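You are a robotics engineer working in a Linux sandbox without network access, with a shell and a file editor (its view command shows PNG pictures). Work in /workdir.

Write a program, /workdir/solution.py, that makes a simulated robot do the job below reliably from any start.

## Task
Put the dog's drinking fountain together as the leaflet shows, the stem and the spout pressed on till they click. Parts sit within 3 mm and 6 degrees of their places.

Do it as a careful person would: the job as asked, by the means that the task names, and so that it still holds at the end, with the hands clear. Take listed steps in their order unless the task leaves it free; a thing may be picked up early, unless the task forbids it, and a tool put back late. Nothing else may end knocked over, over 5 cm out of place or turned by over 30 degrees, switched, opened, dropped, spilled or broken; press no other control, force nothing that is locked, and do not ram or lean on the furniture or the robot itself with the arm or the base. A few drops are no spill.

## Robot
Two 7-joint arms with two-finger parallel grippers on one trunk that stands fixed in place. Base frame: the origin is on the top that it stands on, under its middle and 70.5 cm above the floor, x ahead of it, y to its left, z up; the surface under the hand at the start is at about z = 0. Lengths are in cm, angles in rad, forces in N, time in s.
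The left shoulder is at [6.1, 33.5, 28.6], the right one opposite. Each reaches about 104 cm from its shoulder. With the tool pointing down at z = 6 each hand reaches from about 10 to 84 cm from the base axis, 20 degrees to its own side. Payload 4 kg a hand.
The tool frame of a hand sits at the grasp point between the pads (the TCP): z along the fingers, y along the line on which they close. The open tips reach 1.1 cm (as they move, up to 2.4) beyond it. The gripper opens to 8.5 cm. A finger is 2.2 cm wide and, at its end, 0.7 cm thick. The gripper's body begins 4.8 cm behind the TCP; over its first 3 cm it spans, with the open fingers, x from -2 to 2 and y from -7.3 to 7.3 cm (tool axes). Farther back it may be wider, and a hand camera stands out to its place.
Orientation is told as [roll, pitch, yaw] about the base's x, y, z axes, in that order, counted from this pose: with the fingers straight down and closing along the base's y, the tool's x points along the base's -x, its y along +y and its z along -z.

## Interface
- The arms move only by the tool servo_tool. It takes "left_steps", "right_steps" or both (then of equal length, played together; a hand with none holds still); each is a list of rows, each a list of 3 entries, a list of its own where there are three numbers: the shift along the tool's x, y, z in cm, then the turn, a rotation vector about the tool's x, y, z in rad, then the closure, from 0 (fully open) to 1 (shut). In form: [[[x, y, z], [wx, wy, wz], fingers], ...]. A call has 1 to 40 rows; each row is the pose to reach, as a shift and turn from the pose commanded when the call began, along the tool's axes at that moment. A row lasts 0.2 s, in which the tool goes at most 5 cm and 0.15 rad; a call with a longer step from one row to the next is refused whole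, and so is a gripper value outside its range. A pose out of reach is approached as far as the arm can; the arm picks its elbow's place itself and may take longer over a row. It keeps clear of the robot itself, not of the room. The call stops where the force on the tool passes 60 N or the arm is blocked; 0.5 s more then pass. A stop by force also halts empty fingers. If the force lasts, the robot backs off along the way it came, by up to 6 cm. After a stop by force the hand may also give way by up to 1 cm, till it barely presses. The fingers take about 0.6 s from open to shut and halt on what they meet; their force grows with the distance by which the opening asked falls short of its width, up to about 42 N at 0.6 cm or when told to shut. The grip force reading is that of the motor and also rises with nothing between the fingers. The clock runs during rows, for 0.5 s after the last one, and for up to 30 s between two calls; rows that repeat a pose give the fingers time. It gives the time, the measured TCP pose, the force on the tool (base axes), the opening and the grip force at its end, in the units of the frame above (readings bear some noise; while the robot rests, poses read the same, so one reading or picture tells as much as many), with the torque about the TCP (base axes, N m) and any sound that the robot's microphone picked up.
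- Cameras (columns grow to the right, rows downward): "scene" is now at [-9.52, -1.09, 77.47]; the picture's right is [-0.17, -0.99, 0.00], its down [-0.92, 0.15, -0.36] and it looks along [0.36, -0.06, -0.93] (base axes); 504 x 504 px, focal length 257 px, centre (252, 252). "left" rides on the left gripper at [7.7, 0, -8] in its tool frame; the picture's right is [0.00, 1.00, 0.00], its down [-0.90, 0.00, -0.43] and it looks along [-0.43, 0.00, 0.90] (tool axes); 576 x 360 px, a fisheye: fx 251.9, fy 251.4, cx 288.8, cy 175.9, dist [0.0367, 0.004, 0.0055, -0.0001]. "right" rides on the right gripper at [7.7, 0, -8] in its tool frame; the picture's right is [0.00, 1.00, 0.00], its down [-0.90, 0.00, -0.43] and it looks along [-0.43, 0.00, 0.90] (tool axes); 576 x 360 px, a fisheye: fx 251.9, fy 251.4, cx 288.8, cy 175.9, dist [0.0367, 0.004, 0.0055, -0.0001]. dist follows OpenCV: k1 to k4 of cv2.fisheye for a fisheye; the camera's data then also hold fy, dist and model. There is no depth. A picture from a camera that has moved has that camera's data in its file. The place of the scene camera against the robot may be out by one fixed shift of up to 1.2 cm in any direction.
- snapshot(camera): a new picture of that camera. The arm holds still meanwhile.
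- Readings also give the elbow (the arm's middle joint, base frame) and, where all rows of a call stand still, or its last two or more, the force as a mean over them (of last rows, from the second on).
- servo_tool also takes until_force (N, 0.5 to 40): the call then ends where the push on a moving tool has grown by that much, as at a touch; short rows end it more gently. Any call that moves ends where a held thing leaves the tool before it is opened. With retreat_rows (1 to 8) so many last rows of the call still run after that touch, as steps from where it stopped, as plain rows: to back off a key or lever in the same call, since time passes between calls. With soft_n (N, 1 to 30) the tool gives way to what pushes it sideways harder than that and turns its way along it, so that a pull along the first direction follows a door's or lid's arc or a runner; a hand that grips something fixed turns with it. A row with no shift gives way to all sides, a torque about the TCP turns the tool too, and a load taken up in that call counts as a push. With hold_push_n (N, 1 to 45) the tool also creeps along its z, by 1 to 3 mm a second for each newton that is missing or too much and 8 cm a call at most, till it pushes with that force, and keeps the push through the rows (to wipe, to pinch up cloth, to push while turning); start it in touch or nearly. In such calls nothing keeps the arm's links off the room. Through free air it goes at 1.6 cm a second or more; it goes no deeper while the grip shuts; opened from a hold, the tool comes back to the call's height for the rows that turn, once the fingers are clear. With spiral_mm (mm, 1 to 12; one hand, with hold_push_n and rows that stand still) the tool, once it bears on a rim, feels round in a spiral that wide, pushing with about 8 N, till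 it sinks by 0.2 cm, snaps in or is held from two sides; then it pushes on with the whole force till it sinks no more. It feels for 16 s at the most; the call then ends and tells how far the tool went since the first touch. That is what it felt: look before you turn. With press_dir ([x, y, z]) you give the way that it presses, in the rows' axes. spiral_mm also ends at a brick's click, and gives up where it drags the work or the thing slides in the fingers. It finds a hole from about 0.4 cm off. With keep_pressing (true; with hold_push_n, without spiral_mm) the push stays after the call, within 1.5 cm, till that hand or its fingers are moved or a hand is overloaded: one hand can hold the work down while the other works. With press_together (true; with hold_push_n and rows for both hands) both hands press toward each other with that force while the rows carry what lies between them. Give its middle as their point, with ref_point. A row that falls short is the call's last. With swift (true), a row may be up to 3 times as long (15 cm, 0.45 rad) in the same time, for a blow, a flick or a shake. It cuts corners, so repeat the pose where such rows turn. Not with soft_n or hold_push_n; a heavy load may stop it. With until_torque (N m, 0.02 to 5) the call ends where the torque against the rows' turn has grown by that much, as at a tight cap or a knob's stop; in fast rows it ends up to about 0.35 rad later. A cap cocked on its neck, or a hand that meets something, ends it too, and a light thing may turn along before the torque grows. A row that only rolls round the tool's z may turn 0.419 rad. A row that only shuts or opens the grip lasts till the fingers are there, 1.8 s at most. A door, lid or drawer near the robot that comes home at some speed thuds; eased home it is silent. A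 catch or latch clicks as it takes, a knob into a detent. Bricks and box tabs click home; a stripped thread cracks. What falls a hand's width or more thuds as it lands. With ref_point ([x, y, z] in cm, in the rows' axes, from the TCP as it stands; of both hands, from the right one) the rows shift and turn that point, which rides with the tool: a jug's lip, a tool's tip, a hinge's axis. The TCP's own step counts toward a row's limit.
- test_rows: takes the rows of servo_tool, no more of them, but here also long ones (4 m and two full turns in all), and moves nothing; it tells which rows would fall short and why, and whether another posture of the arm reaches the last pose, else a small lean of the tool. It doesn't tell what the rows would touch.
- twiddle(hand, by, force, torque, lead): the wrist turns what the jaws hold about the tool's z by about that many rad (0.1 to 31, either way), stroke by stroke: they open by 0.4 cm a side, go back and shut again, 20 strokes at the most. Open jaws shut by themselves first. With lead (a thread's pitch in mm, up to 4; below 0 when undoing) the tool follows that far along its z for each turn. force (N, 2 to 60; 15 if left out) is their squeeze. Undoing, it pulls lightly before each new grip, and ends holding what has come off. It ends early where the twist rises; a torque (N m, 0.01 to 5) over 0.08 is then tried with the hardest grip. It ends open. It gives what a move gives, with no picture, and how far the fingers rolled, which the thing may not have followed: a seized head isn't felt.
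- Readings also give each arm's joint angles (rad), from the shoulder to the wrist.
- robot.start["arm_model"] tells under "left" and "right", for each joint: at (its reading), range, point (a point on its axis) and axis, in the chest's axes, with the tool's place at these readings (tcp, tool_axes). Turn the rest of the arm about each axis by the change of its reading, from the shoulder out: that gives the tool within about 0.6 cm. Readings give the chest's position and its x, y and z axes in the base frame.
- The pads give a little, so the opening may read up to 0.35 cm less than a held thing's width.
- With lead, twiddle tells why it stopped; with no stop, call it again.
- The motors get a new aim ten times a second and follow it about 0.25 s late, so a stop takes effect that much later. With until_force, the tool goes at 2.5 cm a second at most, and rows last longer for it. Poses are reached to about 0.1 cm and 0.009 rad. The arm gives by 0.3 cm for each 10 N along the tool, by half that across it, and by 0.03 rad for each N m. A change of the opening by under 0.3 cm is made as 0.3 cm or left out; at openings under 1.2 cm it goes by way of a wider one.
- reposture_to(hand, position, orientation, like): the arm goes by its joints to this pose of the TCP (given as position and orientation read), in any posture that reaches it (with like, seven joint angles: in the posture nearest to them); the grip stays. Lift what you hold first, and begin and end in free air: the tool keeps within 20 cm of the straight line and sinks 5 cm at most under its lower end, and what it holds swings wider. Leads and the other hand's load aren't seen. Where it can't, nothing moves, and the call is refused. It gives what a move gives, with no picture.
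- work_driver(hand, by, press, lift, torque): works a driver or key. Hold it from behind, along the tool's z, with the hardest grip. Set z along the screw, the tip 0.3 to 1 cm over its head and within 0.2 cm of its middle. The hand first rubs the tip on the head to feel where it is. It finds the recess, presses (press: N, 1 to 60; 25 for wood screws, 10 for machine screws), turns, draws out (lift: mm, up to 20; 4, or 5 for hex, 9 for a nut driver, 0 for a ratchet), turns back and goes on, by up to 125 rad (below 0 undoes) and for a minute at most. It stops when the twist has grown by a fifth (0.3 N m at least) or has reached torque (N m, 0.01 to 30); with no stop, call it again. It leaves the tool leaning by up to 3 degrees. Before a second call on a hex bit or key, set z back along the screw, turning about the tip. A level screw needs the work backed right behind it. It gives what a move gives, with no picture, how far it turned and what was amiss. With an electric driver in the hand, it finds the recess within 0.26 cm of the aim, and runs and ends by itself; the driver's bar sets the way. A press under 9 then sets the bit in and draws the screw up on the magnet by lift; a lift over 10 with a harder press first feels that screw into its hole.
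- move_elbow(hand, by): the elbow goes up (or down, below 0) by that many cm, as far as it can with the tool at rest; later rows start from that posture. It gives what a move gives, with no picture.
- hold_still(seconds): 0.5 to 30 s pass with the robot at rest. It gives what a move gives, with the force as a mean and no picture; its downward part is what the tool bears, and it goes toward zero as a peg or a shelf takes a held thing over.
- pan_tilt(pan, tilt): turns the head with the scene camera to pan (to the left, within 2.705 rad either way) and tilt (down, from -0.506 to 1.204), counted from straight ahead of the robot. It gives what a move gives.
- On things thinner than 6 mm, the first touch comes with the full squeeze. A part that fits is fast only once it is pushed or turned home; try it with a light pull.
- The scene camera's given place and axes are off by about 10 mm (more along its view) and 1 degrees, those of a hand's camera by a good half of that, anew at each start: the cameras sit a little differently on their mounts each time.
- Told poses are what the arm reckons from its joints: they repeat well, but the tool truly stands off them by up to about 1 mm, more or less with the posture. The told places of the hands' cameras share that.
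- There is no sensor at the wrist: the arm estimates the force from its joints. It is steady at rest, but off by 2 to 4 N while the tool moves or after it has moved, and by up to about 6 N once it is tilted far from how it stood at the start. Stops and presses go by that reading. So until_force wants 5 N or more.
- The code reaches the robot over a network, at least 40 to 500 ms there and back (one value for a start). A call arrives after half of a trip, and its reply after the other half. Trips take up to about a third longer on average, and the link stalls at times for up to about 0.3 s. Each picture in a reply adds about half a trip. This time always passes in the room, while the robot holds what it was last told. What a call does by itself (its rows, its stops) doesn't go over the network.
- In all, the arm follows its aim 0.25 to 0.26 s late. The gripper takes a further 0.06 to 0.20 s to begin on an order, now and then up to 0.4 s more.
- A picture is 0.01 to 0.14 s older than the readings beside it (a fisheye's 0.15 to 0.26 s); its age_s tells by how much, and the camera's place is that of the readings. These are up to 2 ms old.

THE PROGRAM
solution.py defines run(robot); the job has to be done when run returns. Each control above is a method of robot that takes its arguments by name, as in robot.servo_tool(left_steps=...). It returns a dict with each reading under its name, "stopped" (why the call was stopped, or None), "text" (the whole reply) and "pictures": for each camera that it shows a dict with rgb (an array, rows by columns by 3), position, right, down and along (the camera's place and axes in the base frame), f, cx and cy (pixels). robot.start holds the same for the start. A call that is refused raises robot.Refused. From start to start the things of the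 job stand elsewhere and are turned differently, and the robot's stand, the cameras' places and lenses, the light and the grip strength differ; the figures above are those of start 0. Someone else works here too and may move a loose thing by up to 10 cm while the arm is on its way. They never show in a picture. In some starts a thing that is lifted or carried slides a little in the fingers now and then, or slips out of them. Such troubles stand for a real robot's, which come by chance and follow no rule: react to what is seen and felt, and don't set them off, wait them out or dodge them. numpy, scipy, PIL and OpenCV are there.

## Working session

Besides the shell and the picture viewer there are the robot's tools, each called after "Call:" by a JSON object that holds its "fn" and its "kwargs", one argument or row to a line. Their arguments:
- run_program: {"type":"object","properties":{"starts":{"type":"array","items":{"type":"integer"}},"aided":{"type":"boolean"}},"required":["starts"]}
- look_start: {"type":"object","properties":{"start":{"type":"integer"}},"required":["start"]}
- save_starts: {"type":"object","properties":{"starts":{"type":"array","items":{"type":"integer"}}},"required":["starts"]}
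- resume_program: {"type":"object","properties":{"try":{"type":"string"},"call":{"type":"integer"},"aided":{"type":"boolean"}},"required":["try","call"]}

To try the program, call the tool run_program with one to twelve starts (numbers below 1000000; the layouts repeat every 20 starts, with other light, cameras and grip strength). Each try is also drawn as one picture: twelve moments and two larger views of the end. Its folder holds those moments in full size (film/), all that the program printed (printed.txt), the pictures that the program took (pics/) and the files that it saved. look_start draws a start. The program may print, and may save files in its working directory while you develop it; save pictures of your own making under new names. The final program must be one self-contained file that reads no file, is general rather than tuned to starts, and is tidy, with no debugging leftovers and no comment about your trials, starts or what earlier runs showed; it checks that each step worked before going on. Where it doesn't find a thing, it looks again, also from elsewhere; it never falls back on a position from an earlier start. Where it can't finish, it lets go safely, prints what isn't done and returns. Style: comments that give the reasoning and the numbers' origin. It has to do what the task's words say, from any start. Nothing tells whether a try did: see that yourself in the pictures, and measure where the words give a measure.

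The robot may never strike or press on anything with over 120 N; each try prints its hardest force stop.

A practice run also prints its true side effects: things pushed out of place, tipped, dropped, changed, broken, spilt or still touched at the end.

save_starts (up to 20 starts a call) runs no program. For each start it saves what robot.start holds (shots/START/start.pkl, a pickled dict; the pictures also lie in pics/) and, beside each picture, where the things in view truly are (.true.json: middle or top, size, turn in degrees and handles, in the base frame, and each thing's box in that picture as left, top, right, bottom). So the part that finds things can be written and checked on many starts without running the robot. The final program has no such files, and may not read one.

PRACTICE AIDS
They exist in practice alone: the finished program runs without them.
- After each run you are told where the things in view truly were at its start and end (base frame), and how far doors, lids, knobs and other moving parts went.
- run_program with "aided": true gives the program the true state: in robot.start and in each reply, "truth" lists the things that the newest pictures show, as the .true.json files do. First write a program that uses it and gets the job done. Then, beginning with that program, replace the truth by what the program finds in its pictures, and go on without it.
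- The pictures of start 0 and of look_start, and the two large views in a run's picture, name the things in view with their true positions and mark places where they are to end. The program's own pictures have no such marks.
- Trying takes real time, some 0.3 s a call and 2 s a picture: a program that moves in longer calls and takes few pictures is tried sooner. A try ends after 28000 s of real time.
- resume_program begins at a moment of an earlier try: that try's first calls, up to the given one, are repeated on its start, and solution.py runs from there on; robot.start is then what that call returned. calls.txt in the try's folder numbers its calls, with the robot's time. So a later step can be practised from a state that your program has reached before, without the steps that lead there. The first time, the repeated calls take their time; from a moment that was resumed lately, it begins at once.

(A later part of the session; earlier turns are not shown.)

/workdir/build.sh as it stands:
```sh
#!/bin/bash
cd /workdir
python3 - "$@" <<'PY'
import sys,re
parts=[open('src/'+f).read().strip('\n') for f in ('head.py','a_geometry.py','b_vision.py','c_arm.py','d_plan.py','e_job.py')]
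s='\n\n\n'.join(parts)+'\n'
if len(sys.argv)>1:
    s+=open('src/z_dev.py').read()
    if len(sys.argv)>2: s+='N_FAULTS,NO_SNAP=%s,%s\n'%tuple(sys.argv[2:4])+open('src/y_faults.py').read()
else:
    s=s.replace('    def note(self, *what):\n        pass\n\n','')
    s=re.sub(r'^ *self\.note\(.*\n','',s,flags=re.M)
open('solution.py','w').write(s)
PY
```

```bash
cd /workdir; sed -n 262,295p src/e_job.py; cat src/z_dev.py; cat ver.py
```

```text
            level = part.seat
        elif part in self.clicked:
            # Pulling at it again would lift out all that hangs on it.
            print(f"the {part.name} has clicked, though the pictures don't show it well")
            return self.home(part)
        else:
            # One that has been in the fingers may have fallen, and may lie any way round.
            if found.support < GOOD_FIT or part in self.spots:
                views.append(arm.look_down(asides[1], height))
                found = ranked([fit(views, shape, found.pose, spread, others=others),
                                explore(views, shape, rough, part.most_tilt, others)])[0]
                self.note("explore", part, above, found.pose, found.support)
            if found.support < SURE_FIT or self.is_taken(part, found.pose) or not self.is_borne(part, found.pose):
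                return None
            if tilt_of(found.pose) > UPRIGHT:
                return found.pose
            level = TRAY if abs(found.pose[2, 3] - TRAY) < 0.3 else found.pose[2, 3]
        # An upright part is placed best from straight above, with its height known.
        T = standing(apply(found.pose, shape.middle), level, yaw_of(found.pose))
        return fit([above], shape, T, part.level_spread(0.1), others=others).pose

    # ---- taking a part

    def seating(self, arm, part, held):
        """The best pose of the held part at its place, and its cost."""
        return cheapest(deliveries(arm, part, held, raised(self.home(part), part.drop), outsides(self.around(part))))

    def setting_down(self, arm, part, held):
        """The best pose in which to let the held part go on a vacant spot of the trays, and its cost.

        A squat part rocks upright from 0.4 rad, the stem only from next to none. Where the hand
        can't turn that far, the part is laid on its side, so that the next grip can stand it up.
        """
        tilts = [0] if part.flat or part.shape is STEM else [0, 0.2, -0.2, 0.4, -0.4]


# ======== dev wrapper
import pickle as _pk, traceback as _tb, time as _time
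np.set_printoptions(precision=2,suppress=True,linewidth=200)
_TN={'pump':'fountain pump','foam sleeve':'foam sleeve','stem':'riser stem','filter holder':'filter holder','first filter':'carbon filter','second filter':'carbon filter','dish':'drinking dish','spout':'fountain spout'}
class _Rec:
    def __init__(s,r):
        s.r=r; s.start=r.start; s.Refused=r.Refused; s.log=[('start',{},r.start)]; s.truth=[]; s.t=0; s.low=99
    def __getattr__(s,n):
        f=getattr(s.r,n)
        def g(**kw):
            rep=f(**kw); s.log.append((n,kw,rep)); s.t=rep.get('time',s.t)
            if n=='snapshot': s.truth=rep.get('truth') or []
            for h in ('left','right'):
                if h+'_elbow' in rep: s.low=min(s.low,rep[h+'_elbow'][2])
            if n=='reposture_to': print('   repost',s.t,kw['hand'],rep[kw['hand']+'_joint angles'],rep[kw['hand']+'_elbow'])
            ex=[l[:170] for l in rep['text'].split('\n') if not l.startswith(('left_','right_','time','chest','head','taken')) and 'joints allow' not in l and 'as much as was asked' not in l]
            if ex and n!='test_rows': print('   #%d t=%s'%(len(s.log)-1,s.t),ex)
            return rep
        return g
def _err(rec,part,T):
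    c=apply(T,UP*2*part.shape.middle[2]/2); L=[t for t in rec.truth if t['name']==_TN[part.name]]
    if not L: return ''
    t=min(L,key=lambda t:np.linalg.norm(c-t['centre']))
    return 'err %s tilt %.0f/%s'%(c-t['centre'],np.degrees(tilt_of(T)),t.get('tilt'))+(' yaw %.1f'%wrap(np.degrees(yaw_of(T))-t['yaw'],180) if part.shape is HOLDER and 'yaw' in t else '')
def _note(self,kind,part,*a):
    rec=self.robot; n='  .%d %s %s'%(len(rec.log)-1,kind,part.name if part else '')
    if kind=='calib':
        arm,views,b=a; d=np.linalg.inv(TOLD_MOUNT)@views[0].mount
        print(n,arm.side,d[:3,3],(Rotation.from_matrix(d[:3,:3]).as_rotvec()*1000).round(),None if b is None else b[:3,3],[t['centre'] for t in rec.truth if t['name']=='fountain basin'])
    elif kind=='basin':
        view,T,s=a; L=[t for t in rec.truth if t['name']=='fountain basin']
        print(n,'%.2f'%s,T[:3,3],*(('err',T[:2,3]-L[0]['centre'][:2],'yaw %.1f'%wrap(np.degrees(yaw_of(T))-L[0]['yaw'],180)) if L else ()))
    elif kind=='down':
        arm,held,short=a; print(n,'short %.2f'%short,'F',arm.force,'at',(arm.tool@held)[:3,3],'yaw %.2f lean %.2f'%(hand_yaw(arm.tool),hand_lean(arm.tool)))
    elif kind=='plan':
        (arm,tool),cost=a; print(n,arm.side,'yaw %.2f lean %.2f cost %.2f'%(hand_yaw(tool),hand_lean(tool),cost),tool[:3,3])
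    elif kind=='pressed': print(n,a[1])
    elif kind=='setdown':
        arm,T,held=a; print(n,arm.side,None if T is None else ('yaw %.2f lean %.2f tilt %.2f'%(hand_yaw(T@np.linalg.inv(held)),hand_lean(T@np.linalg.inv(held)),tilt_of(T)),T[:3,3]))
    else:
        view,T,s=a
        if T is None: print(n,None); return
        print(n,'%.2f'%s,(np.linalg.inv(view.tool)@T if 'grip' in kind else T)[:3,3],_err(rec,part,T))
Job.note=_note
_run=run
def run(robot):
    import sys,contextlib,io
    rec=_Rec(robot); t0=_time.process_time(); buf=io.StringIO()
    with contextlib.redirect_stdout(sys.stdout if 'REPLAY' in globals() else buf):
        try: _run(rec)
        except Exception: _tb.print_exc(file=sys.stdout)
        print('lowest elbow',rec.low,'cpu %.0f'%(_time.process_time()-t0),'t',rec.t)
    if 'REPLAY' in globals(): return
    _pk.dump(rec.log,open('log.pkl','wb')); open('dev.txt','w').write(buf.getvalue())
    print('\n'.join([l[:160] for l in buf.getvalue().split('\n') if l and not l.startswith(' ')][-12:]))
"""last true place of each part against the basin (aided runs)"""
import sys,glob,pickle,numpy as np
Z={'fountain pump':3.1,'foam sleeve':2.8,'riser stem':8.5,'filter holder':6.7,'carbon filter':6.7,'drinking dish':9.5,'fountain spout':12.9}
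for d in sorted(glob.glob('runs/'+sys.argv[1]+'*')):
    L=pickle.load(open(d+'/log.pkl','rb')); last={}; b=None; fm=0
    for n,kw,r in L:
        tr=r.get('truth') or []
        if n!='snapshot': continue
        for t in tr:
            if t['name']=='fountain basin': b=t
        if b is None: continue
        a=np.radians(b['yaw']); R=np.array([[np.cos(a),np.sin(a)],[-np.sin(a),np.cos(a)]])
        for t in tr:
            if t['name'] in Z:
                p=R@(np.array(t['centre'][:2])-b['centre'][:2]); k=t['name'].split()[-1]
                if k=='filter':
                    if np.linalg.norm(p)>8: continue
                    k+='+' if p[0]>0 else '-'; p[0]=abs(p[0])-4.2
                last[k]=(np.linalg.norm(p),t['centre'][2]-Z[t['name']],t.get('tilt'))
    print(d[5:],' '.join('%s %.2f/%+.1f/%s%s'%(k,*v,' !!' if v[0]>0.3 or abs(v[1])>0.25 or v[2]>5 else '') for k,v in last.items()),len(last))
```

```bash
cd /workdir; ./build.sh dev 3 0; python3 -c "import solution"; wc -l solution.py
```

```text
1588 solution.py
```

Call:
{"fn": "run_program", "kwargs": {
  "starts": [2037,34,2523,2646],
  "aided": true
}}

```text
start 2037: the program ran to its end; ended at 661 s after 366 calls; force stops 0; side effects: none; picture: runs/029_start2037/film.png
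truly, at the start (base frame, cm): fountain basin middle [24.0, -3.5, 3.5], turned -101.0 degrees; fountain pump middle [20.3, 25.7, 2.7], turned -90.0 degrees; foam sleeve middle [20.3, 35.2, 1.6], turned -90.0 degrees; filter holder middle [30.1, 31.7, 1.9], turned -90.0 degrees; drinking dish middle [23.9, -43.8, 1.7], turned -89.0 degrees; carbon filter middle [19.2, -29.3, 1.5], turned -89.0 degrees; carbon filter middle [28.2, -29.2, 1.5], turned -89.0 degrees; riser stem middle [20.4, 17.7, 4.7], turned -90.0 degrees; fountain spout middle [30.4, 17.2, 2.0], turned -90.0 degrees; fountain leaflet middle [48.8, 23.1, 13.3], turned -90.0 degrees; pump tray middle [25.3, 27.7, 1.2], turned -90.0 degrees; coffee dripper middle [45.7, -62.8, 15.9], turned 170.0 degrees; filter tray middle [23.8, -38.8, 0.6], turned -89.0 degrees
truly, at the end (base frame, cm): fountain basin middle [24.0, -3.5, 3.5], turned -101.0 degrees; foam sleeve middle [24.0, -3.5, 2.8], turned 127.0 degrees; filter holder middle [24.0, -3.4, 6.7], turned -101.0 degrees; drinking dish middle [23.9, -3.5, 9.5], turned -44.0 degrees; carbon filter middle [23.1, -7.6, 6.7], turned -171.0 degrees; riser stem middle [24.0, -3.5, 8.5], turned -75.0 degrees; fountain spout middle [24.0, -3.5, 12.9], turned -86.0 degrees; coffee dripper middle [45.7, -62.8, 15.9], turned 170.0 degrees; coffee mill crank middle [24.0, -73.7, 19.8], turned to 0.0 degrees (shut 0.0, open 360.0); coffee pad middle [35.0, -57.5, 1.8], turned 0.0 degrees; coffee pad middle [35.0, -57.5, 0.6], turned 0.0 degrees; coffee mill middle [24.0, -67.0, 8.3], turned -90.0 degrees; coffee carafe middle [45.4, -62.7, 5.8], turned 170.0 degrees; filter tray middle [23.8, -38.8, 0.6], turned -89.0 degrees; coffee mill drawer middle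 [21.8, -67.0, 3.2], slid to 0.0 (shut 0.0, open 7.5); pump tray middle [25.3, 27.7, 1.2], turned -90.0 degrees
truly, parts that move: coffee mill crank turns from 0 (shut) to 360 (open) degrees: 0 at the start, 0 to 0 on the way, 0 at the end; coffee mill drawer slides from 0 (shut) to 75 (open) mm: 0 at the start, 0 to 0 on the way, 0 at the end
the pump isn't where it was seen
the pump has left the fingers
FAULT: dropping foam sleeve [20.17 35.11  5.71]
the foam sleeve has left the fingers
FAULT: dropping first filter [ 19.06 -29.28   6.04]
the first filter has left the fingers
the right arm falls 10.5 cm short
FAULT: dropping spout [30.36 17.19  7.95]
the spout has left the fingers
lowest elbow 42.8 cpu 168 t 660.8

start 34: the program ran to its end; ended at 851 s after 291 calls; force stops 0; side effects: none; picture: runs/029_start34/film.png
truly, at the start (base frame, cm): fountain basin middle [23.3, -11.4, 3.5], turned -89.0 degrees; fountain pump middle [19.9, 23.6, 2.7], turned -93.0 degrees; foam sleeve middle [20.4, 33.0, 1.6], turned -93.0 degrees; filter holder middle [30.0, 29.0, 1.9], turned -93.0 degrees; drinking dish middle [24.9, -46.7, 1.7], turned -94.0 degrees; carbon filter middle [21.3, -31.9, 1.5], turned -94.0 degrees; carbon filter middle [30.3, -32.5, 1.5], turned -94.0 degrees; riser stem middle [19.4, 15.6, 4.7], turned -93.0 degrees; fountain spout middle [29.4, 14.5, 2.0], turned -93.0 degrees; fountain leaflet middle [49.0, 18.0, 13.3], turned -90.0 degrees; filter tray middle [25.2, -41.7, 0.6], turned -94.0 degrees; coffee dripper middle [45.7, -67.8, 15.9], turned 170.0 degrees; coffee pad middle [35.0, -62.5, 1.8], turned 0.0 degrees; coffee pad middle [35.0, -62.5, 0.6], turned 0.0 degrees; coffee carafe middle [45.4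, -67.7, 5.8], turned 170.0 degrees
truly, at the end (base frame, cm): fountain basin middle [30.8, -15.9, 3.5], turned -90.0 degrees; fountain pump middle [30.7, -15.9, 3.1], turned -113.0 degrees; foam sleeve middle [30.7, -16.0, 2.8], turned -93.0 degrees; filter holder middle [30.0, 29.0, 1.9], turned -93.0 degrees; drinking dish middle [24.9, -46.7, 1.7], turned -94.0 degrees; carbon filter middle [21.3, -31.9, 1.5], turned -94.0 degrees; carbon filter middle [30.3, -32.5, 1.5], turned -94.0 degrees; riser stem middle [20.7, 16.1, 5.7], turned -81.0 degrees; fountain spout middle [29.4, 14.5, 2.0], turned -93.0 degrees; coffee dripper middle [45.7, -67.8, 15.9], turned 170.0 degrees; coffee pad middle [35.0, -62.5, 1.8], turned 0.0 degrees; filter tray middle [25.2, -41.7, 0.6], turned -94.0 degrees; coffee mill crank middle [24.0, -78.7, 19.8], turned to 0.0 degrees (shut 0.0, open 360.0); coffee pad middle [35.0, -62.5, 0.6], turned 0.0 degrees; coffee mill middle [24.0, -72.0, 8.3], turned -90.0 degrees; coffee carafe middle [45.4, -67.7, 5.8], turned 170.0 degrees
truly, parts that move: coffee mill crank turns from 0 (shut) to 360 (open) degrees: 0 at the start, 0 to 0 on the way, 0 at the end; coffee mill drawer slides from 0 (shut) to 75 (open) mm: 0 at the start, 0 to 0 on the way, 0 at the end
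FAULT: dropping pump [19.85 23.52  5.79]
the pump has left the fingers
FAULT: dropping stem [19.31 15.55 10.52]
the stem has left the fingers
the stem isn't found; not done: stem, filter holder, first filter, second filter, dish, spout
lowest elbow 41.4 cpu 498 t 851.2

start 2523: the program ran to its end; ended at 1595 s after 583 calls; force stops 0; side effects: ft filter0 on the floor; picture: runs/029_start2523/film.png
truly, at the start (base frame, cm): fountain basin middle [24.5, -7.4, 3.5], turned -90.0 degrees; fountain pump middle [20.4, 27.9, 2.7], turned -90.0 degrees; foam sleeve middle [20.4, 37.4, 1.6], turned -90.0 degrees; filter holder middle [30.2, 33.9, 1.9], turned -90.0 degrees; drinking dish middle [25.2, -39.6, 1.7], turned -92.0 degrees; carbon filter middle [21.1, -25.0, 1.5], turned -92.0 degrees; carbon filter middle [30.1, -25.2, 1.5], turned -92.0 degrees; riser stem middle [20.3, 19.9, 4.7], turned -90.0 degrees; fountain spout middle [30.3, 19.4, 2.0], turned -90.0 degrees; fountain leaflet middle [48.4, 24.2, 13.3], turned -89.0 degrees; filter tray middle [25.3, -34.6, 0.6], turned -92.0 degrees; coffee dripper middle [45.7, -62.8, 15.9], turned 170.0 degrees; coffee pad middle [35.0, -57.5, 1.8], turned 0.0 degrees; coffee pad middle [35.0, -57.5, 0.6], turned 0.0 degrees; coffee carafe middle [45.4, -62.7, 5.8], turned 170.0 degrees; pump tray middle [25.4, 29.9, 1.2], turned -90.0 degrees
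truly, at the end (base frame, cm): fountain basin middle [24.5, -7.4, 3.5], turned -90.0 degrees; fountain pump middle [24.5, -7.3, 3.1], turned -108.0 degrees; foam sleeve middle [24.4, -7.4, 2.8], turned -91.0 degrees; filter holder middle [24.5, -7.3, 6.7], turned -90.0 degrees; drinking dish middle [25.2, -39.6, 1.7], turned -92.0 degrees; carbon filter middle [24.5, -11.6, 6.7], turned -178.0 degrees; riser stem middle [24.5, -7.3, 8.5], turned -27.0 degrees; fountain spout middle [30.3, 19.4, 2.0], turned -90.0 degrees; coffee dripper middle [45.7, -62.8, 15.9], turned 170.0 degrees; coffee mill crank middle [24.0, -73.7, 19.8], turned to 0.0 degrees (shut 0.0, open 360.0); coffee pad middle [35.0, -57.5, 1.8], turned 0.0 degrees; coffee mill middle [24.0, -67.0, 8.3], turned -90.0 degrees; coffee carafe middle [45.4, -62.7, 5.8], turned 170.0 degrees; coffee mill drawer middle [21.8, -67.0, 3.2], slid to 0.0 (shut 0.0, open 7.5); filter tray middle [25.3, -34.6, 0.6], turned -92.0 degrees; pump tray middle [25.3, 29.9, 1.2], turned -90.0 degrees
truly, parts that move: coffee mill drawer slides from 0 (shut) to 75 (open) mm: 0 at the start, 0 to 0 on the way, 0 at the end; coffee mill crank turns from 0 (shut) to 360 (open) degrees: 0 at the start, 0 to 0 on the way, 0 at the end
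FAULT: dropping pump [20.3  27.96  8.21]
the pump has left the fingers
FAULT: dropping stem [20.33 20.03  7.67]
the stem has left the fingers
FAULT: dropping first filter [ 21.33 -24.96  11.3 ]
the first filter has left the fingers
the second filter isn't where it was seen
the fingers aren't round the second filter
the second filter isn't where it was seen
the second filter isn't found; not done: second filter, dish, spout
lowest elbow 41.59 cpu 874 t 1594.5

start 2646: the program ran to its end; ended at 480 s after 291 calls; force stops 0; side effects: none; picture: runs/029_start2646/film.png
truly, at the start (base frame, cm): fountain basin middle [27.8, -15.8, 3.5], turned -98.0 degrees; fountain pump middle [23.1, 15.7, 2.7], turned -88.0 degrees; foam sleeve middle [22.6, 25.2, 1.6], turned -88.0 degrees; filter holder middle [32.6, 22.1, 1.9], turned -88.0 degrees; drinking dish middle [29.7, -51.1, 1.7], turned -87.0 degrees; carbon filter middle [24.4, -36.9, 1.5], turned -87.0 degrees; carbon filter middle [33.4, -36.4, 1.5], turned -87.0 degrees; riser stem middle [23.4, 7.7, 4.7], turned -88.0 degrees; fountain spout middle [33.4, 7.7, 2.0], turned -88.0 degrees; fountain leaflet middle [52.5, 13.8, 13.3], turned -89.0 degrees; coffee dripper middle [50.7, -72.8, 15.9], turned 170.0 degrees; filter tray middle [29.4, -46.1, 0.6], turned -87.0 degrees; coffee pad middle [40.0, -67.5, 1.8], turned 0.0 degrees; coffee pad middle [40.0, -67.5, 0.6], turned 0.0 degrees; coffee carafe middle [50.4, -72.7, 5.8], turned 170.0 degrees; coffee mill crank middle [29.0, -83.7, 19.8], turned to 0.0 degrees (shut 0.0, open 360.0)
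truly, at the end (base frame, cm): fountain basin middle [27.8, -15.8, 3.5], turned -98.0 degrees; filter holder middle [27.8, -15.9, 6.7], turned -98.0 degrees; drinking dish middle [27.8, -15.9, 9.5], turned 3.0 degrees; carbon filter middle [27.1, -20.1, 6.7], turned -143.0 degrees; fountain spout middle [27.8, -15.9, 12.9], turned -83.0 degrees; filter tray middle [29.4, -46.1, 0.6], turned -87.0 degrees; coffee dripper middle [50.7, -72.8, 15.9], turned 170.0 degrees; coffee pad middle [40.0, -67.5, 1.8], turned 0.0 degrees; coffee pad middle [40.0, -67.5, 0.6], turned 0.0 degrees; coffee mill crank middle [29.0, -83.7, 19.8], turned to 0.0 degrees (shut 0.0, open 360.0); coffee mill middle [29.0, -77.0, 8.3], turned -90.0 degrees; coffee mill drawer middle [26.8, -77.0, 3.2], slid to 0.0 (shut 0.0, open 7.5); coffee carafe middle [50.4, -72.7, 5.8], turned 170.0 degrees; pump tray middle [28.0, 17.9, 1.2], turned -88.0 degrees
truly, parts that move: coffee mill crank turns from 0 (shut) to 360 (open) degrees: 0 at the start, 0 to 0 on the way, 0 at the end; coffee mill drawer slides from 0 (shut) to 75 (open) mm: 0 at the start, 0 to 0 on the way, 0 at the end
FAULT: dropping foam sleeve [22.59 25.02 10.89]
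the foam sleeve has left the fingers
FAULT: dropping stem [23.38  7.69  7.3 ]
the stem has left the fingers
FAULT: dropping spout [33.25  7.56 10.29]
the spout has left the fingers
lowest elbow 49.6 cpu 63 t 480.2
```

```bash
cd /workdir; grep -n "" runs/029_start34/dev.txt | sed -n '/FAULT: dropping stem/,$p' | cut -c1-170 | head -50
```

```text
62:FAULT: dropping stem [19.31 15.55 10.52]
63:  .116 grip stem 0.04 [-0.35  0.06  5.54] err [ 15.07 -31.93   8.86] tilt 1/21
64:the stem has left the fingers
65:  .118 spot filter holder 0.88 [29.89 29.01  0.4 ] err [-0.11  0.01  0.  ] tilt 0/0 yaw -0.1
66:  .118 spot spout 1.00 [29.3  14.58  0.4 ] err [-0.1   0.08 -0.05] tilt 0/0
67:  .122 close stem 0.95 [19.25 15.59  1.76] err [-0.03  0.04 -0.03] tilt 21/21
68:  .124 explore stem 0.97 [19.24 15.58  1.79] err [-0.04  0.04 -0.  ] tilt 21/21
69:  .128 close stem 0.44 [21.86 15.33  1.07] err [ 1.28 -0.09 -0.48] tilt 9/21
70:  .130 explore stem 0.98 [19.28 15.54  1.72] err [ 0.01  0.01 -0.07] tilt 21/21
71:  .132 spot filter holder 0.88 [29.9  29.02  0.4 ] err [-0.1   0.02  0.  ] tilt 0/0 yaw -0.1
72:  .132 spot spout 1.00 [29.31 14.58  0.4 ] err [-0.09  0.08 -0.05] tilt 0/0
73:  .136 close stem 0.98 [19.26 15.57  1.72] err [-0.    0.04 -0.07] tilt 22/21
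74:  .138 explore stem 0.98 [19.26 15.56  1.74] err [-0.01  0.04 -0.06] tilt 22/21
75:  .142 close stem 0.41 [29.58 28.82  8.99] err [ 8.87 12.51 -0.91] tilt 177/21
76:  .144 explore stem 0.40 [29.56 28.87  8.88] err [ 9.25 12.1  -0.95] tilt 169/21
77:  .147 spot second filter 1.00 [ 21.42 -31.98   0.4 ] err [ 0.12 -0.08  0.  ] tilt 0/0
78:  .147 spot first filter 0.99 [ 30.39 -32.56   0.4 ] err [ 0.09 -0.06  0.  ] tilt 0/0
79:  .151 close stem 0.28 [ 20.41 -32.72   0.91] err [  0.73 -47.4   -0.97] tilt 25/21
80:  .153 explore stem 0.35 [ 28.38 -28.41   0.68] err [  3.49 -44.19  -5.03] tilt 90/21
81:  .157 close stem 0.23 [ 33.95 -25.51   3.48] err [ 12.48 -40.39   1.72] tilt 20/21
82:  .159 explore stem 0.45 [ 24.13 -23.23   9.27] err [  6.24 -40.41   0.64] tilt 134/21
83:  .161 spot dish 0.91 [ 24.95 -46.72   0.4 ] err [ 0.05 -0.02  0.  ] tilt 0/0
84:  .161 spot first filter 1.00 [ 30.36 -32.59   0.4 ] err [ 0.06 -0.09  0.  ] tilt 0/0
85:  .161 spot second filter 1.00 [ 21.39 -32.     0.4 ] err [ 0.09 -0.1   0.  ] tilt 0/0
86:  .165 close stem 0.46 [ 30.28 -32.78   9.27] err [  9.57 -48.98  -0.63] tilt 179/21
87:  .167 explore stem 0.43 [ 30.26 -32.79   9.33] err [  9.54 -48.97  -0.57] tilt 179/21
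88:  .171 basin  1.00 [ 30.85 -16.03   0.03] err [ 0.05 -0.13] yaw 0.1
89:  .171 close stem 0.21 [ 29.4 -21.9   0.5] err [  9.56 -39.5   -1.37] tilt 24/21
90:  .173 explore stem 0.34 [ 36.85 -25.97   4.09] err [ 12.   -41.49  -1.3 ] tilt 86/21
91:  .176 spot filter holder 0.88 [29.85 28.92  0.4 ] err [-0.15 -0.08  0.  ] tilt 0/0 yaw 0.2
92:  .176 spot spout 1.00 [29.25 14.48  0.4 ] err [-0.15 -0.02 -0.05] tilt 0/0
93:  .178 spot filter holder 0.92 [29.87 29.05  0.4 ] err [-0.13  0.05  0.  ] tilt 0/0 yaw -0.2
94:  .178 spot spout 1.00 [29.29 14.6   0.4 ] err [-0.11  0.1  -0.05] tilt 0/0
95:  .182 close stem 0.29 [38.12 28.7   1.02] err [16.76 10.92 -0.88] tilt 26/21
96:  .184 explore stem 0.33 [38.05 26.4   8.7 ] err [18.38  9.15 -0.9 ] tilt 158/21
97:  .188 close stem 0.30 [29.98 36.72  0.2 ] err [ 8.79 19.13 -1.6 ] tilt 22/21
98:  .190 explore stem 0.35 [29.88 30.32  8.63] err [ 9.41 16.29 -0.72] tilt 150/21
99:  .192 spot filter holder 0.89 [29.9  29.03  0.4 ] err [-0.1   0.03  0.  ] tilt 0/0 yaw -0.3
100:   #193 t=494.2 ['left hand out of reach, approached as far as the arm can: row 11 (row 11: joint 6, 7 at its end (1 is at the shoulder); short by 1.3 cm and 0.105 ra
101:   #194 t=495.0 ['left hand out of reach, approached as far as the arm can: row 1 (row 1: joint 6, 7 at its end (1 is at the shoulder); short by 1.4 cm and 0.122 rad)
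102:   #195 t=495.8 ['left hand out of reach, approached as far as the arm can: row 1 (row 1: joint 6, 7 at its end (1 is at the shoulder); short by 1.4 cm and 0.122 rad)
103:   #196 t=496.6 ['left hand out of reach, approached as far as the arm can: row 1 (row 1: joint 6, 7 at its end (1 is at the shoulder); short by 1.0 cm and 0.0 rad)']
104:   repost 499.9 left [-1.241, 0.548, -1.824, 1.801, 0.532, 1.506, 2.178] [11.71, 53.59, 64.8]
105:  .199 spot filter holder 1.00 [29.89 29.1   0.4 ] err [-0.11  0.1   0.  ] tilt 0/0 yaw -0.5
106:   #200 t=516.0 ['left hand out of reach, approached as far as the arm can: row 13 (row 13: joint 6, 7 at its end (1 is at the shoulder); short by 1.1 cm and 0.157 ra
107:   #201 t=516.8 ['left hand out of reach, approached as far as the arm can: row 1 (row 1: joint 6, 7 at its end (1 is at the shoulder); short by 0.9 cm and 0.122 rad)
108:   #202 t=517.8 ['left hand out of reach, approached as far as the arm can: row 1 (row 1: joint 6, 7 at its end (1 is at the shoulder); short by 0.9 cm and 0.122 rad)
109:   #203 t=518.6 ['left hand out of reach, approached as far as the arm can: row 1 (row 1: joint 6, 7 at its end (1 is at the shoulder); short by 0.9 cm and 0.0 rad)']
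110:   repost 522.0 left [-1.244, 0.553, -1.827, 1.803, 0.534, 1.504, 2.178] [11.69, 53.91, 64.7]
111:  .206 spot spout 0.95 [29.27 14.59  0.4 ] err [-0.13  0.09 -0.05] tilt 0/0
```

```bash
cd /workdir; grep -n "" runs/029_start2523/dev.txt | sed -n '/FAULT: dropping first/,$p' | cut -c1-170 | head -60; cat pic.py
```

```text
99:FAULT: dropping first filter [ 21.33 -24.96  11.3 ]
100:   #182 t=313.0 ['heard: thud']
101:  .186 grip first filter 0.32 [-0.56  0.07  3.25] err [ 4.57  7.72 14.27] tilt 1/180
102:the first filter has left the fingers
103:  .188 spot dish 0.96 [ 25.4 -39.7   0.4] err [ 0.2 -0.1  0. ] tilt 0/0
104:  .188 spot first filter 0.98 [ 30.28 -25.37   0.4 ] err [ 0.18 -0.17  0.  ] tilt 0/0
105:  .192 close first filter 0.98 [ 30.27 -25.22   0.36] err [ 0.17 -0.04 -0.04] tilt 1/0
106:  .194 explore first filter 0.99 [ 30.24 -25.26   0.21] err [ 0.15 -0.06 -0.19] tilt 1/0
107:  .194 plan first filter right yaw -0.00 lean -0.00 cost 1.03 [ 30.27 -25.26   3.62]
108:  .196 confirm first filter 1.00 [ 30.34 -25.24   0.4 ] err [ 0.24 -0.04  0.  ] tilt 0/0
109:  .198 confirm first filter 0.89 [ 30.27 -25.22   0.4 ] err [ 0.17 -0.02  0.  ] tilt 0/0
110:  .202 grip first filter 0.87 [ 0.01 -0.01  3.32] err [ 0.19 -0.03 -0.09] tilt 1/0
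111:  .202 basin  1.00 [24.64 -7.37  0.02] err [0.14 0.03] yaw 0.4
112:  .202 mate stem 0.82 [24.64 -7.4   4.2 ] err [ 0.14  0.   -0.1 ] tilt 0/0
113:  .202 mate filter holder 0.93 [24.62 -7.39  5.2 ] err [ 0.12 -0.09  0.  ] tilt 0/0 yaw 0.7
114:  .204 grip first filter 0.80 [0.   0.02 3.33] err [ 0.23  0.01 -0.14] tilt 1/0
115:  .206 down first filter short -0.10 F [-0.6 -1.3 -0.4] at [ 24.65 -11.58   5.5 ] yaw -1.51 lean -0.01
116:  .212 basin  1.00 [24.67 -7.35 -0.01] err [0.17 0.05] yaw 0.4
117:  .212 close first filter 0.85 [ 24.54 -11.54   5.56] err [ 0.11  0.06 -0.04] tilt 3/0
118:  .214 spot dish 0.93 [ 25.32 -39.63   0.4 ] err [ 0.12 -0.03  0.  ] tilt 0/0
119:  .218 close second filter 0.44 [ 22.38 -24.4    2.33] err [0.19 0.03 0.26] tilt 121/180
120:  .220 explore second filter 0.92 [ 21.75 -23.69   2.52] err [ 0.17 -0.01 -0.08] tilt 179/180
121:  .220 plan second filter right yaw -1.41 lean -0.45 cost 10.42 [ 21.67 -23.11   2.99]
122:  .222 confirm second filter 1.00 [ 21.83 -23.68   2.52] err [ 0.25  0.01 -0.08] tilt 179/180
123:  .224 confirm second filter 0.00 [ 21.83 -23.68   2.52] err [ 0.25  0.01 -0.08] tilt 179/180
124:the second filter isn't where it was seen
125:   repost 407.6 right [-1.243, 0.55, -1.822, 1.801, 0.531, 1.504, 2.178] [11.71, -53.8, 64.81]
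126:  .229 spot dish 0.93 [ 25.35 -39.61   0.4 ] err [ 0.15 -0.01  0.  ] tilt 0/0
127:  .229 spot second filter 0.92 [ 21.77 -23.69   2.52] err [ 0.18 -0.   -0.08] tilt 179/180
128:  .233 close second filter 0.93 [ 21.83 -23.67   2.47] err [ 0.24  0.06 -0.13] tilt 178/180
129:  .233 plan second filter left yaw -0.18 lean -0.60 cost 10.48 [ 21.06 -23.5    2.95]
130:  .237 confirm second filter 0.88 [ 21.66 -23.67   2.47] err [ 0.07  0.05 -0.13] tilt 178/180
131:  .239 confirm second filter 0.69 [ 21.68 -23.72   2.47] err [ 0.09  0.01 -0.13] tilt 178/180
132:  .240 setdown second filter left ('yaw 1.00 lean 0.98 tilt 1.57', array([20.93, 28.88,  2.49]))
133:   #242 t=439.4 ['left hand out of reach, approached as far as the arm can: row 15 (row 15: joint 1, 7 at its end (1 is at the shoulder); short by 3.1 cm and 0.122 ra
134:   #243 t=440.2 ['left hand out of reach, approached as far as the arm can: row 1 (row 1: joint 1, 7 at its end (1 is at the shoulder); short by 3.1 cm and 0.122 rad)
135:   #244 t=441.0 ['left hand out of reach, approached as far as the arm can: row 1 (row 1: joint 1, 7 at its end (1 is at the shoulder); short by 3.0 cm and 0.105 rad)
136:   #245 t=442.1 ['left hand out of reach, approached as far as the arm can: row 3 (row 3: joint 1, 7 at its end (1 is at the shoulder); short by 0.6 cm and 0.017 rad)
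137:   #246 t=443.5 ['heard: thud']
138:   #247 t=444.5 ['heard: thud']
139:  .251 close second filter 0.20 [19.92 22.25 15.69] err [-5.2  33.    8.69] tilt 106/0
140:  .253 explore second filter 0.31 [23.72 19.8  19.85] err [ 0.16 30.85 13.19] tilt 88/0
141:   repost 473.6 left [-1.244, 0.55, -1.822, 1.803, 0.531, 1.503, 2.18] [11.6, 53.69, 64.8]
142:  .258 spot dish 0.95 [ 25.36 -39.51   0.4 ] err [0.16 0.09 0.  ] tilt 0/0
143:  .262 close second filter 0.49 [ 30.01 -51.88   1.86] err [  6.61 -40.29  -4.83] tilt 90/0
144:  .264 explore second filter 0.43 [ 35.08 -47.41   2.4 ] err [  9.64 -35.7   -4.86] tilt 121/0
145:  .268 close second filter 0.28 [ 28.37 -15.42   0.9 ] err [ 4.14 -3.34 -4.85] tilt 30/0
146:  .270 explore second filter 0.40 [ 28.45 -13.33   4.38] err [ 2.97 -2.21 -2.48] tilt 99/0
147:  .272 spot dish 0.92 [ 25.32 -39.64   0.4 ] err [ 0.12 -0.04  0.  ] tilt 0/0
148:  .276 close second filter 0.23 [ 30.9  -14.04   0.98] err [ 6.16 -2.2  -4.67] tilt 18/0
149:  .278 explore second filter 0.46 [ 28.32 -15.54   4.61] err [ 3.34 -2.96 -2.25] tilt 98/0
150:  .282 close second filter 0.13 [ 14.05 -35.12   2.25] err [-11.47 -23.44  -4.05] tilt 68/0
151:  .284 explore second filter 0.44 [ 13.62 -34.91   1.2 ] err [ -9.78 -23.3   -5.55] tilt 92/0
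152:  .290 basin  1.00 [24.62 -7.41  0.02] err [ 0.12 -0.01] yaw 0.4
153:  .290 close second filter 0.14 [ 24.96 -11.79   5.64] err [ 0.31 -0.07  0.02] tilt 10/0
154:  .292 explore second filter 0.46 [ 25.63 -12.2    5.67] err [ 0.61 -0.27 -0.11] tilt 34/0
155:  .296 basin  1.00 [24.64 -7.41  0.  ] err [ 0.14 -0.01] yaw 0.4
156:  .296 close second filter 0.75 [24.54 -7.25  3.75] err [ 0.1   4.27 -1.85] tilt 5/0
157:  .298 explore second filter 0.71 [24.43 -7.23  3.76] err [ 0.06  4.28 -1.85] tilt 8/0
158:  .298 plan second filter right yaw -1.42 lean 0.45 cost 5.30 [24.89 -7.99  7.05]
"""pic.py RUN call... [scale cols]: pictures by call number"""
import sys,glob,pickle,os
from PIL import Image,ImageDraw
L=pickle.load(open(glob.glob('runs/'+sys.argv[1]+'*')[0]+'/log.pkl','rb')); sc=float(os.environ.get('S',0.9)); cols=int(os.environ.get('C',2)); ims=[]
for a in sys.argv[2:]:
    i=int(a)
    while L[i][0]!='snapshot': i+=1
    im=Image.fromarray(L[i][2]['pictures'][L[i][1]['camera']]['rgb'])
    if L[i][1]['camera']!='scene': im=im.rotate(180)
    im=im.resize((int(im.width*sc),int(im.height*sc)),Image.LANCZOS); ImageDraw.Draw(im).text((3,3),str(i),fill=(255,255,0)); ims.append(im)
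w=max(i.width for i in ims);h=max(i.height for i in ims); W=Image.new('RGB',(w*cols,h*((len(ims)+cols-1)//cols)))
for k,i in enumerate(ims): W.paste(i,((k%cols)*w,(k//cols)*h))
W.save('v/a.png')
```

```bash
cd /workdir; cat src/c_arm.py; cat src/d_plan.py
```

```text
# ---------------------------------------------------------------- moving

OPEN = 8.53
CRUISE = 19.0   # with the TCP at this height the fingertips pass 2 cm over the finished fountain
COLUMNS = np.array([[6.1, 33.5], [6.1, -33.5], [-9.5, 0.0]])   # the arms' bases and the head's mast
COLUMN_RADIUS = 6.6   # the robot stops a hand 5.6 cm from their axes
LEAFLET_X = 38.0      # the leaflet stands behind the left tray, 0.7 to 6 cm beyond this, rising by 1.4 cm a cm
CLUTTER_Y = -54.0     # the things at the table's right end, up to 22 cm tall, begin 7 cm or more beyond this


class Trouble(Exception):
    """A step didn't work; it may be tried again."""


def viewpoint(xy):
    """The nearest place to xy that has room for a hand's camera, which reaches 3 cm past its lens."""
    xy = np.array([min(xy[0], LEAFLET_X - 1), max(xy[1], CLUTTER_Y + 2)])
    for column in COLUMNS:
        xy = column + (xy - column) * max(1, (COLUMN_RADIUS + 3) / np.linalg.norm(xy - column))
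    return xy


class Arm:
    """One arm with its gripper and camera.

    Poses are in the base frame, shifted so that this arm's camera sees the table at z = 0.
    """

    def __init__(self, robot, side):
        self.robot, self.side = robot, side
        self.out = 1 if side == "left" else -1   # the sign of y on its own side
        self.shoulder = np.array([6.1, 33.5 * self.out, 28.6])
        self.mount = TOLD_MOUNT
        self.height_shift = 0.0
        self.reading_shift = np.zeros(3)
        self.snapped = False
        self.read(robot.start)
        self.closure = float(np.clip(1 - self.opening / OPEN, 0, 1))

    def read(self, reply):
        axes = Rotation.from_euler("xyz", reply[self.side + "_orientation"]).as_matrix() @ FINGERS_DOWN
        self.told = pose(reply[self.side + "_position"], axes)
        self.opening = reply[self.side + "_width"]
        self.force = np.array(reply[self.side + "_force"])
        self.elbow = np.array(reply[self.side + "_elbow"])
        self.joints = np.array(reply[self.side + "_joint angles"])
        self.stopped = reply["stopped"]
        self.listen(reply)

    def listen(self, reply):
        self.snapped |= any(line.startswith("heard") and ("snap" in line or "click" in line)
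                            for line in reply["text"].splitlines())

    @property
    def tool(self):
        return shifted(self.told, self.reading_shift + UP * self.height_shift)

    def look(self):
        reply = self.robot.snapshot(camera=self.side)
        self.listen(reply)
        view = View(reply["pictures"][self.side], self.mount, self.opening)
        # The TCP reading and the camera's told place differ by a steady millimetre or so.
        self.reading_shift = view.tool[:3, 3] - self.told[:3, 3]
        view.tool = raised(view.tool, self.height_shift)
        return view

    def look_down(self, xy, height, yaws=np.arange(-1.5, 1.6, 0.5)):
        """A picture from straight over xy, with the TCP at this height. Some lean aims the camera more nearly down."""
        turns = [tool_axes(yaw, lean) for yaw in yaws for lean in (0.18, 0.35, 0.5)]
        goals = [pose([*(viewpoint(xy) - (axes @ TOLD_MOUNT[:3, 3])[:2]), height], axes) for axes in turns]
        goal, _ = cheapest((T, self.effort(T)) for T in goals)
        if goal is None:
            raise Trouble(f"the {self.side} arm can't look there")
        self.travel(goal, max(height, CRUISE) if apart(goal, self.tool) > 12 else height, within=0.6, enough=4.0)
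        return self.look()

    def wait(self, seconds):
        self.read(self.robot.hold_still(seconds=seconds))

    def rows_through(self, poses):
        steps = np.linalg.inv(self.tool) @ np.array(poses)
        return [[step[:3, 3].tolist(), Rotation.from_matrix(step[:3, :3]).as_rotvec().tolist(), self.closure]
                for step in steps]

    def play(self, poses, **options):
        """Through the poses, until one of the robot's stops ends it.

        The stop for a lost part also comes falsely with a light grip, so pictures decide that.
        """
        while poses:
            self.read(self.robot.servo_tool(**{self.side + "_steps": self.rows_through(poses[:40])}, **options))
            if self.stopped and "left the tool" in self.stopped and "hold_push_n" not in options:
                poses = poses[np.argmin([np.linalg.norm((T - self.tool) * [20, 20, 20, 1]) for T in poses[:40]]):]
            else:
                poses = [] if self.stopped else poses[40:]

    @staticmethod
    def way(start, goal, step):
        """Poses along a straight line. The yaw never passes behind the robot, where the wrist's range ends."""
        yaws = [hand_yaw(start), hand_yaw(goal)]
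        rests = [turn(-yaw * UP) @ T[:3, :3] for yaw, T in zip(yaws, (start, goal))]
        lean = Rotation.from_matrix(rests[1] @ rests[0].T).as_rotvec()
        shift, swing = goal[:3, 3] - start[:3, 3], yaws[1] - yaws[0]
        count = int(max(np.linalg.norm(shift) / step, np.hypot(swing, np.linalg.norm(lean)) / 0.13)) + 1
        return [pose(start[:3, 3] + shift * t, turn((yaws[0] + swing * t) * UP) @ turn(lean * t) @ rests[0])
                for t in np.arange(1, count + 1) / count]

    def go(self, *goals, step=3.5, within=0.3, enough=0.5):
        """Through free air to each goal in turn. It tries for `within` cm and insists on `enough`."""
        for _ in range(3):
            poses = []
            for goal in goals:
                poses += self.way(poses[-1] if poses else self.tool, goal, step)
            poses.append(poses[-1])   # one row of rest, since pictures are a quarter second old
            self.play(poses)
            if self.stopped or np.linalg.norm(self.force) > 12:   # the reading alone is off by up to 6 N
                self.rise(3)
                raise Trouble(f"the {self.side} arm has met something")
            goals = goals[-1:] if apart(self.tool, goals[-1]) < 1 else goals[-2:]   # no cutting of the last corner
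            miss = np.linalg.inv(self.tool) @ goals[-1]
            off, askew = np.linalg.norm(miss[:3, 3]), Rotation.from_matrix(miss[:3, :3]).magnitude()
            if off < within and askew < 0.012:
                return
        if max(off, 10 * askew) > enough:
            raise Trouble(f"the {self.side} arm falls {off:.1f} cm short")

    def travel(self, goal, height, **precision):
        """Straight up until the TCP is at `height`, across, and straight down to the goal."""
        corners = [raised(T, height - T[2, 3]) for T in (self.tool, goal) if T[2, 3] < height - 0.3]
        self.go(*corners, goal, **precision)

    def rise(self, by):
        """Straight up, with no aim: after a touch the arm stands off the pose that it was told."""
        self.play(self.way(self.tool, raised(self.tool, by), 2.0))

    def feel_to(self, goal, force):
        """Slowly to the goal, or until something pushes back. Tells whether something did."""
        self.play(self.way(self.tool, goal, 0.45), until_force=force)
        return self.stopped is not None

    def press(self, force, seconds=1.4, **options):
        """Push straight down with this force, however the tool leans."""
        down = (-self.tool[2, :3]).tolist()
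        self.play([self.tool] * round(seconds / 0.2), hold_push_n=force, press_dir=down, **options)

    def set_opening(self, opening, now=True):
        self.closure = float(np.clip(1 - opening / OPEN, 0, 1))
        if now:
            self.play([self.tool] * 3)

    def wound(self):
        """The elbow wanders as the hand moves. Past the top it winds the shoulder into its stop."""
        return self.joints[1] < 0.15 or not 0.15 < self.swing() < 1.3

    def unwind(self):
        """Into the posture with the elbow outward, in which the wrist's range covers the whole job."""
        self.rise(max(35 - self.tool[2, 3], 0))
        self.set_opening(OPEN, now=False)
        like = [-0.6, 0.6, -1.2, 1.6, 0.6, 1.6, 2.2]
        with suppress(self.robot.Refused):
            self.read(self.robot.reposture_to(hand=self.side, position=[36, 34 * self.out, 32],
                                              orientation=[0, 0, 0.3 * self.out], like=like))

    def park(self):
        """Up and out to its own side, where it leaves the table to the other arm. Near enough will do."""
        if self.wound():
            self.unwind()
        if self.out * self.tool[1, 3] < 45 or self.tool[2, 3] < 26:
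            with suppress(Trouble):
                self.travel(pose([32, 50 * self.out, 29], tool_axes(0.3 * self.out, 0.2)), 24, within=1.0)

    def elbow_at(self, T, swing):
        """The elbow's place for a pose, swung outward from its highest place; None if out of reach.

        From the arm's model: the links are 42.1, 31.4 and 31 cm long, and the elbow's range lets
        the wrist be 24.3 to 73.5 cm from the shoulder.
        """
        axis = T[:3, 3] - 31 * T[:3, 2] - self.shoulder
        span = np.linalg.norm(axis)
        if not 24 < span < 73:
            return None
        axis /= span
        along = (42.1 ** 2 - 31.4 ** 2 + span ** 2) / (2 * span)
        top = UP - axis * axis[2]
        top *= np.sqrt(42.1 ** 2 - along ** 2) / np.linalg.norm(top)
        return self.shoulder + axis * along + turn(-self.out * swing * axis) @ top

    def swing(self):
        """How far the elbow is swung outward now."""
        places = [(swing, self.elbow_at(self.tool, swing)) for swing in np.arange(-1.5, 1.5, 0.05)]
        return min(((swing, np.linalg.norm(place - self.elbow)) for swing, place in places if place is not None),
                   key=second, default=(0, 0))[0]

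    def strain(self, T):
        """How far the elbow has to swing outward for a pose; inf if it is out of reach.

        The wrist bends by 2.04 rad, and the hand's roll ends 0.09 rad before the camera faces
        the elbow. Each limit is given some margin here.
        """
        wrist = T[:3, 3] - 31 * T[:3, 2]
        if 25.6 < np.linalg.norm(wrist - self.shoulder) < 71:
            for swing in np.arange(0, 0.9, 0.1):
                x, y, z = (self.elbow_at(T, swing) - wrist) @ T[:3, :3] / 31.4
                if np.arccos(-z) < 1.95 and (self.out * np.arctan2(y, x) - 0.25) % (2 * np.pi) < 4:
                    return swing
        return np.inf

    def effort(self, T):
        """A cost for a pose that is reached from above; inf if it can't be.

        An upright, unturned hand is best, and one that stays away from the leaflet and the clutter.
        """
        yaw, lean = hand_yaw(T), hand_lean(T)
        if abs(yaw) > 2.1 or not -0.65 < lean < 1.4 or (strain := self.strain(T)) == np.inf:
            return np.inf
        strain = max(strain, self.strain(raised(T, max(CRUISE + 4 - T[2, 3], 0))))
        corners = hand_corners(T, OPEN).reshape(-1, 3)
        x, y, z = corners.T
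        leaflet, clutter = np.minimum(x - LEAFLET_X - z / 1.4, y + 10), np.minimum(CLUTTER_Y - y, 22 - z)
        trespass = max(0, leaflet.max(), clutter.max())
        # Only the fingers may cross a line, after a part that stands there. The forearm is 1.5 cm wider than the wrist.
        if (trespass > 6 or leaflet[z > 12].max() > -1.5
                or np.linalg.norm(corners[:, None, :2] - COLUMNS, axis=-1).min() < COLUMN_RADIUS):
            return np.inf
        return abs(lean) + 0.1 * abs(yaw) + 0.3 * strain + 0.5 * trespass
# ---------------------------------------------------------------- the parts and how to hold them

TRAY = 0.4   # height of the trays' floors
ROOM = 1.6   # the jaws open by this much more than a part's width
LEFT_TRAY, RIGHT_TRAY = (26, 25), (26, -37)   # where to look first


@dataclass(eq=False)
class Part:
    name: str
    shape: Shape
    tray: tuple
    width: float          # where it is gripped
    grip: float           # height of the grip above its foot
    entry: float          # height of its foot where it first meets its mate
    seat: float           # height of its foot when it is home
    clicks: bool = False
    soft: bool = False

    @property
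    def swivels(self):
        """All parts but the holder are round, and their turn about their own axis doesn't show."""
        return self.shape is HOLDER

    @property
    def flat(self):
        """The wide parts don't come to rest on their sides."""
        return self.shape in (HOLDER, DISH)

    @property
    def most_tilt(self):
        """How far it may be tilted after a fall; the sleeve is the same either way up."""
        return 1.0 if self.flat else np.pi / 2 if self.shape is SLEEVE else np.pi

    @property
    def drop(self):
        """Flattened by the jaws, the foam would bind on the pump: it is started on it, and slides down the rest."""
        return 1.6 if self.soft else 0.0

    def level_spread(self, cm):
        """The freedom of a fit that keeps the part's height and tilt."""
        return [cm, cm, 0, 0, 0, 0.2 * cm * self.swivels]

    def rests(self, z, fallen=False):
        """Poses over the origin in which it may rest at height z: upright, or also askew, lying and upside down."""
        angles = [(0, yaw) for yaw in (np.arange(-180, 0, 7.5) if self.swivels else [0])]
        if fallen:
            tilts = (60, 90) if self.shape is SPOUT else (90,)   # the spout lies on the rims of its cap and its neck
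            angles += [(25, yaw) for yaw in range(0, 360, 10 if self.swivels else 60)]
            angles += [(tilt, yaw) for tilt in tilts for yaw in range(0, 360, 15)] + [(180, 0)]
            angles = [(tilt, yaw) for tilt, yaw in angles if np.radians(tilt) <= self.most_tilt]
        turns = Rotation.from_euler("yz", angles, degrees=True).as_matrix()
        poses = [turned_about(np.eye(4), self.shape.middle, axes) for axes in turns]
        return [raised(T, z - self.shape.span(T)[0]) for T in poses]


# In the leaflet's order; its first picture is the basin, which stays where it stands.
# The fingertips end 0.8 cm under the grip: above the seat ring and the cups' rims.
PARTS = [
    Part("pump", PUMP, LEFT_TRAY, 4.0, 2.3, 1.4, 0.8),
    Part("foam sleeve", SLEEVE, LEFT_TRAY, 5.8, 1.4, 5.4, 1.6, soft=True),
    Part("stem", STEM, LEFT_TRAY, 1.84, 3.5, 5.4, 4.2, clicks=True),
    Part("filter holder", HOLDER, LEFT_TRAY, 3.14, 2.0, 12.7, 5.2),
    Part("first filter", FILTER, RIGHT_TRAY, 4.2, 1.8, 6.5, 5.6),
    Part("second filter", FILTER, RIGHT_TRAY, 4.2, 1.8, 6.5, 5.6),
    Part("dish", DISH, RIGHT_TRAY, 3.2, 1.6, 12.7, 8.2),
    Part("spout", SPOUT, LEFT_TRAY, 4.4, 1.7, 12.7, 11.3, clicks=True),
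]


def outsides(things):
    """Points on the things, and 3 cm under those: the hand comes from above, so it can't get under anything."""
    points = np.vstack([apply(T, shape.hull) for shape, T in things])
    return np.vstack([points, points - 3 * UP])


def crowding(tool, opening, points):
    """A cost for a hand within 1.5 cm of the points or as low as the trays' rims (2.4 cm); inf if it touches."""
    boxes = hand_boxes(opening)
    local = apply(np.linalg.inv(tool), points)
    gaps = np.array([np.maximum(low - local, local - high).max(1).min() for low, high in boxes])
    lowest = hand_corners(tool, opening)[4:, :, 2].min()   # of all but the fingers
    if gaps.min() < 0 or lowest < 1:
        return np.inf
    return 0.2 * (np.maximum(1.5 - gaps, 0) ** 2).sum() + max(0, 3.2 - lowest)


def grips(part, T):
    """(tool pose, cost) for each grip with the jaws square to the axis of a part that lies any way round."""
    axis, floor = T[:3, 2], part.shape.span(T)[0]
    first = yaw_of(T) if part.swivels else np.arctan2(axis[1], axis[0])
    for yaw in wrap(first + np.radians(np.arange(0, 360, 15))):
        jaws = heading(yaw + np.pi / 2)
        roll = np.arcsin(np.clip(jaws @ axis, -1, 1))
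        # The holder is taken across its hub; the fingers fit between the cups up to 20 degrees off square.
        askew = abs(jaws @ T[:3, 0]) * part.swivels
        if abs(roll) > 0.3 or askew > 0.3:
            continue
        square = turn(np.cross(axis, jaws) * roll / np.cos(roll))
        for lean in np.arange(-0.6, 0.8, 0.075):
            axes = square @ tool_axes(yaw, lean)
            # A slanting pad's corner reaches up to 1.1 cm nearer the foot; the grip moves up by part of that.
            point = apply(T, UP * (part.grip + 0.7 * abs(axes[:, 0] @ axis)))
            tool = pose(point - axes[:, 2] * (tip_reach(part.width) - 0.8), axes)
            tips = min(hand_corners(tool, part.width + more)[:2, :, 2].min() for more in (0, ROOM))
            yield raised(tool, max(0, floor + 0.2 - tips)), 2 * abs(roll) + 1.2 * askew


def deliveries(arm, part, held, place, points, tilt=0.0):
    """(part's pose, cost) for each way to bring a held part to a place, tilted about the jaws' line if need be.

    held: the part's pose in the tool frame
    """
    to_tool = np.linalg.inv(held)
    for spin in (0, np.pi) if part.swivels else np.arange(-2, 2.1, 0.25) - hand_yaw(place @ to_tool):
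        T = place @ standing((0, 0), 0, spin)
        if tilt:
            T = turned_about(T, part.shape.middle, turn(tilt * (T @ to_tool)[:3, 1]))
            T = raised(T, place[2, 3] - part.shape.span(T)[0])
        cost = arm.effort(T @ to_tool)
        if cost < np.inf:
            yield T, cost + crowding(T @ to_tool, part.width + ROOM, points)
```

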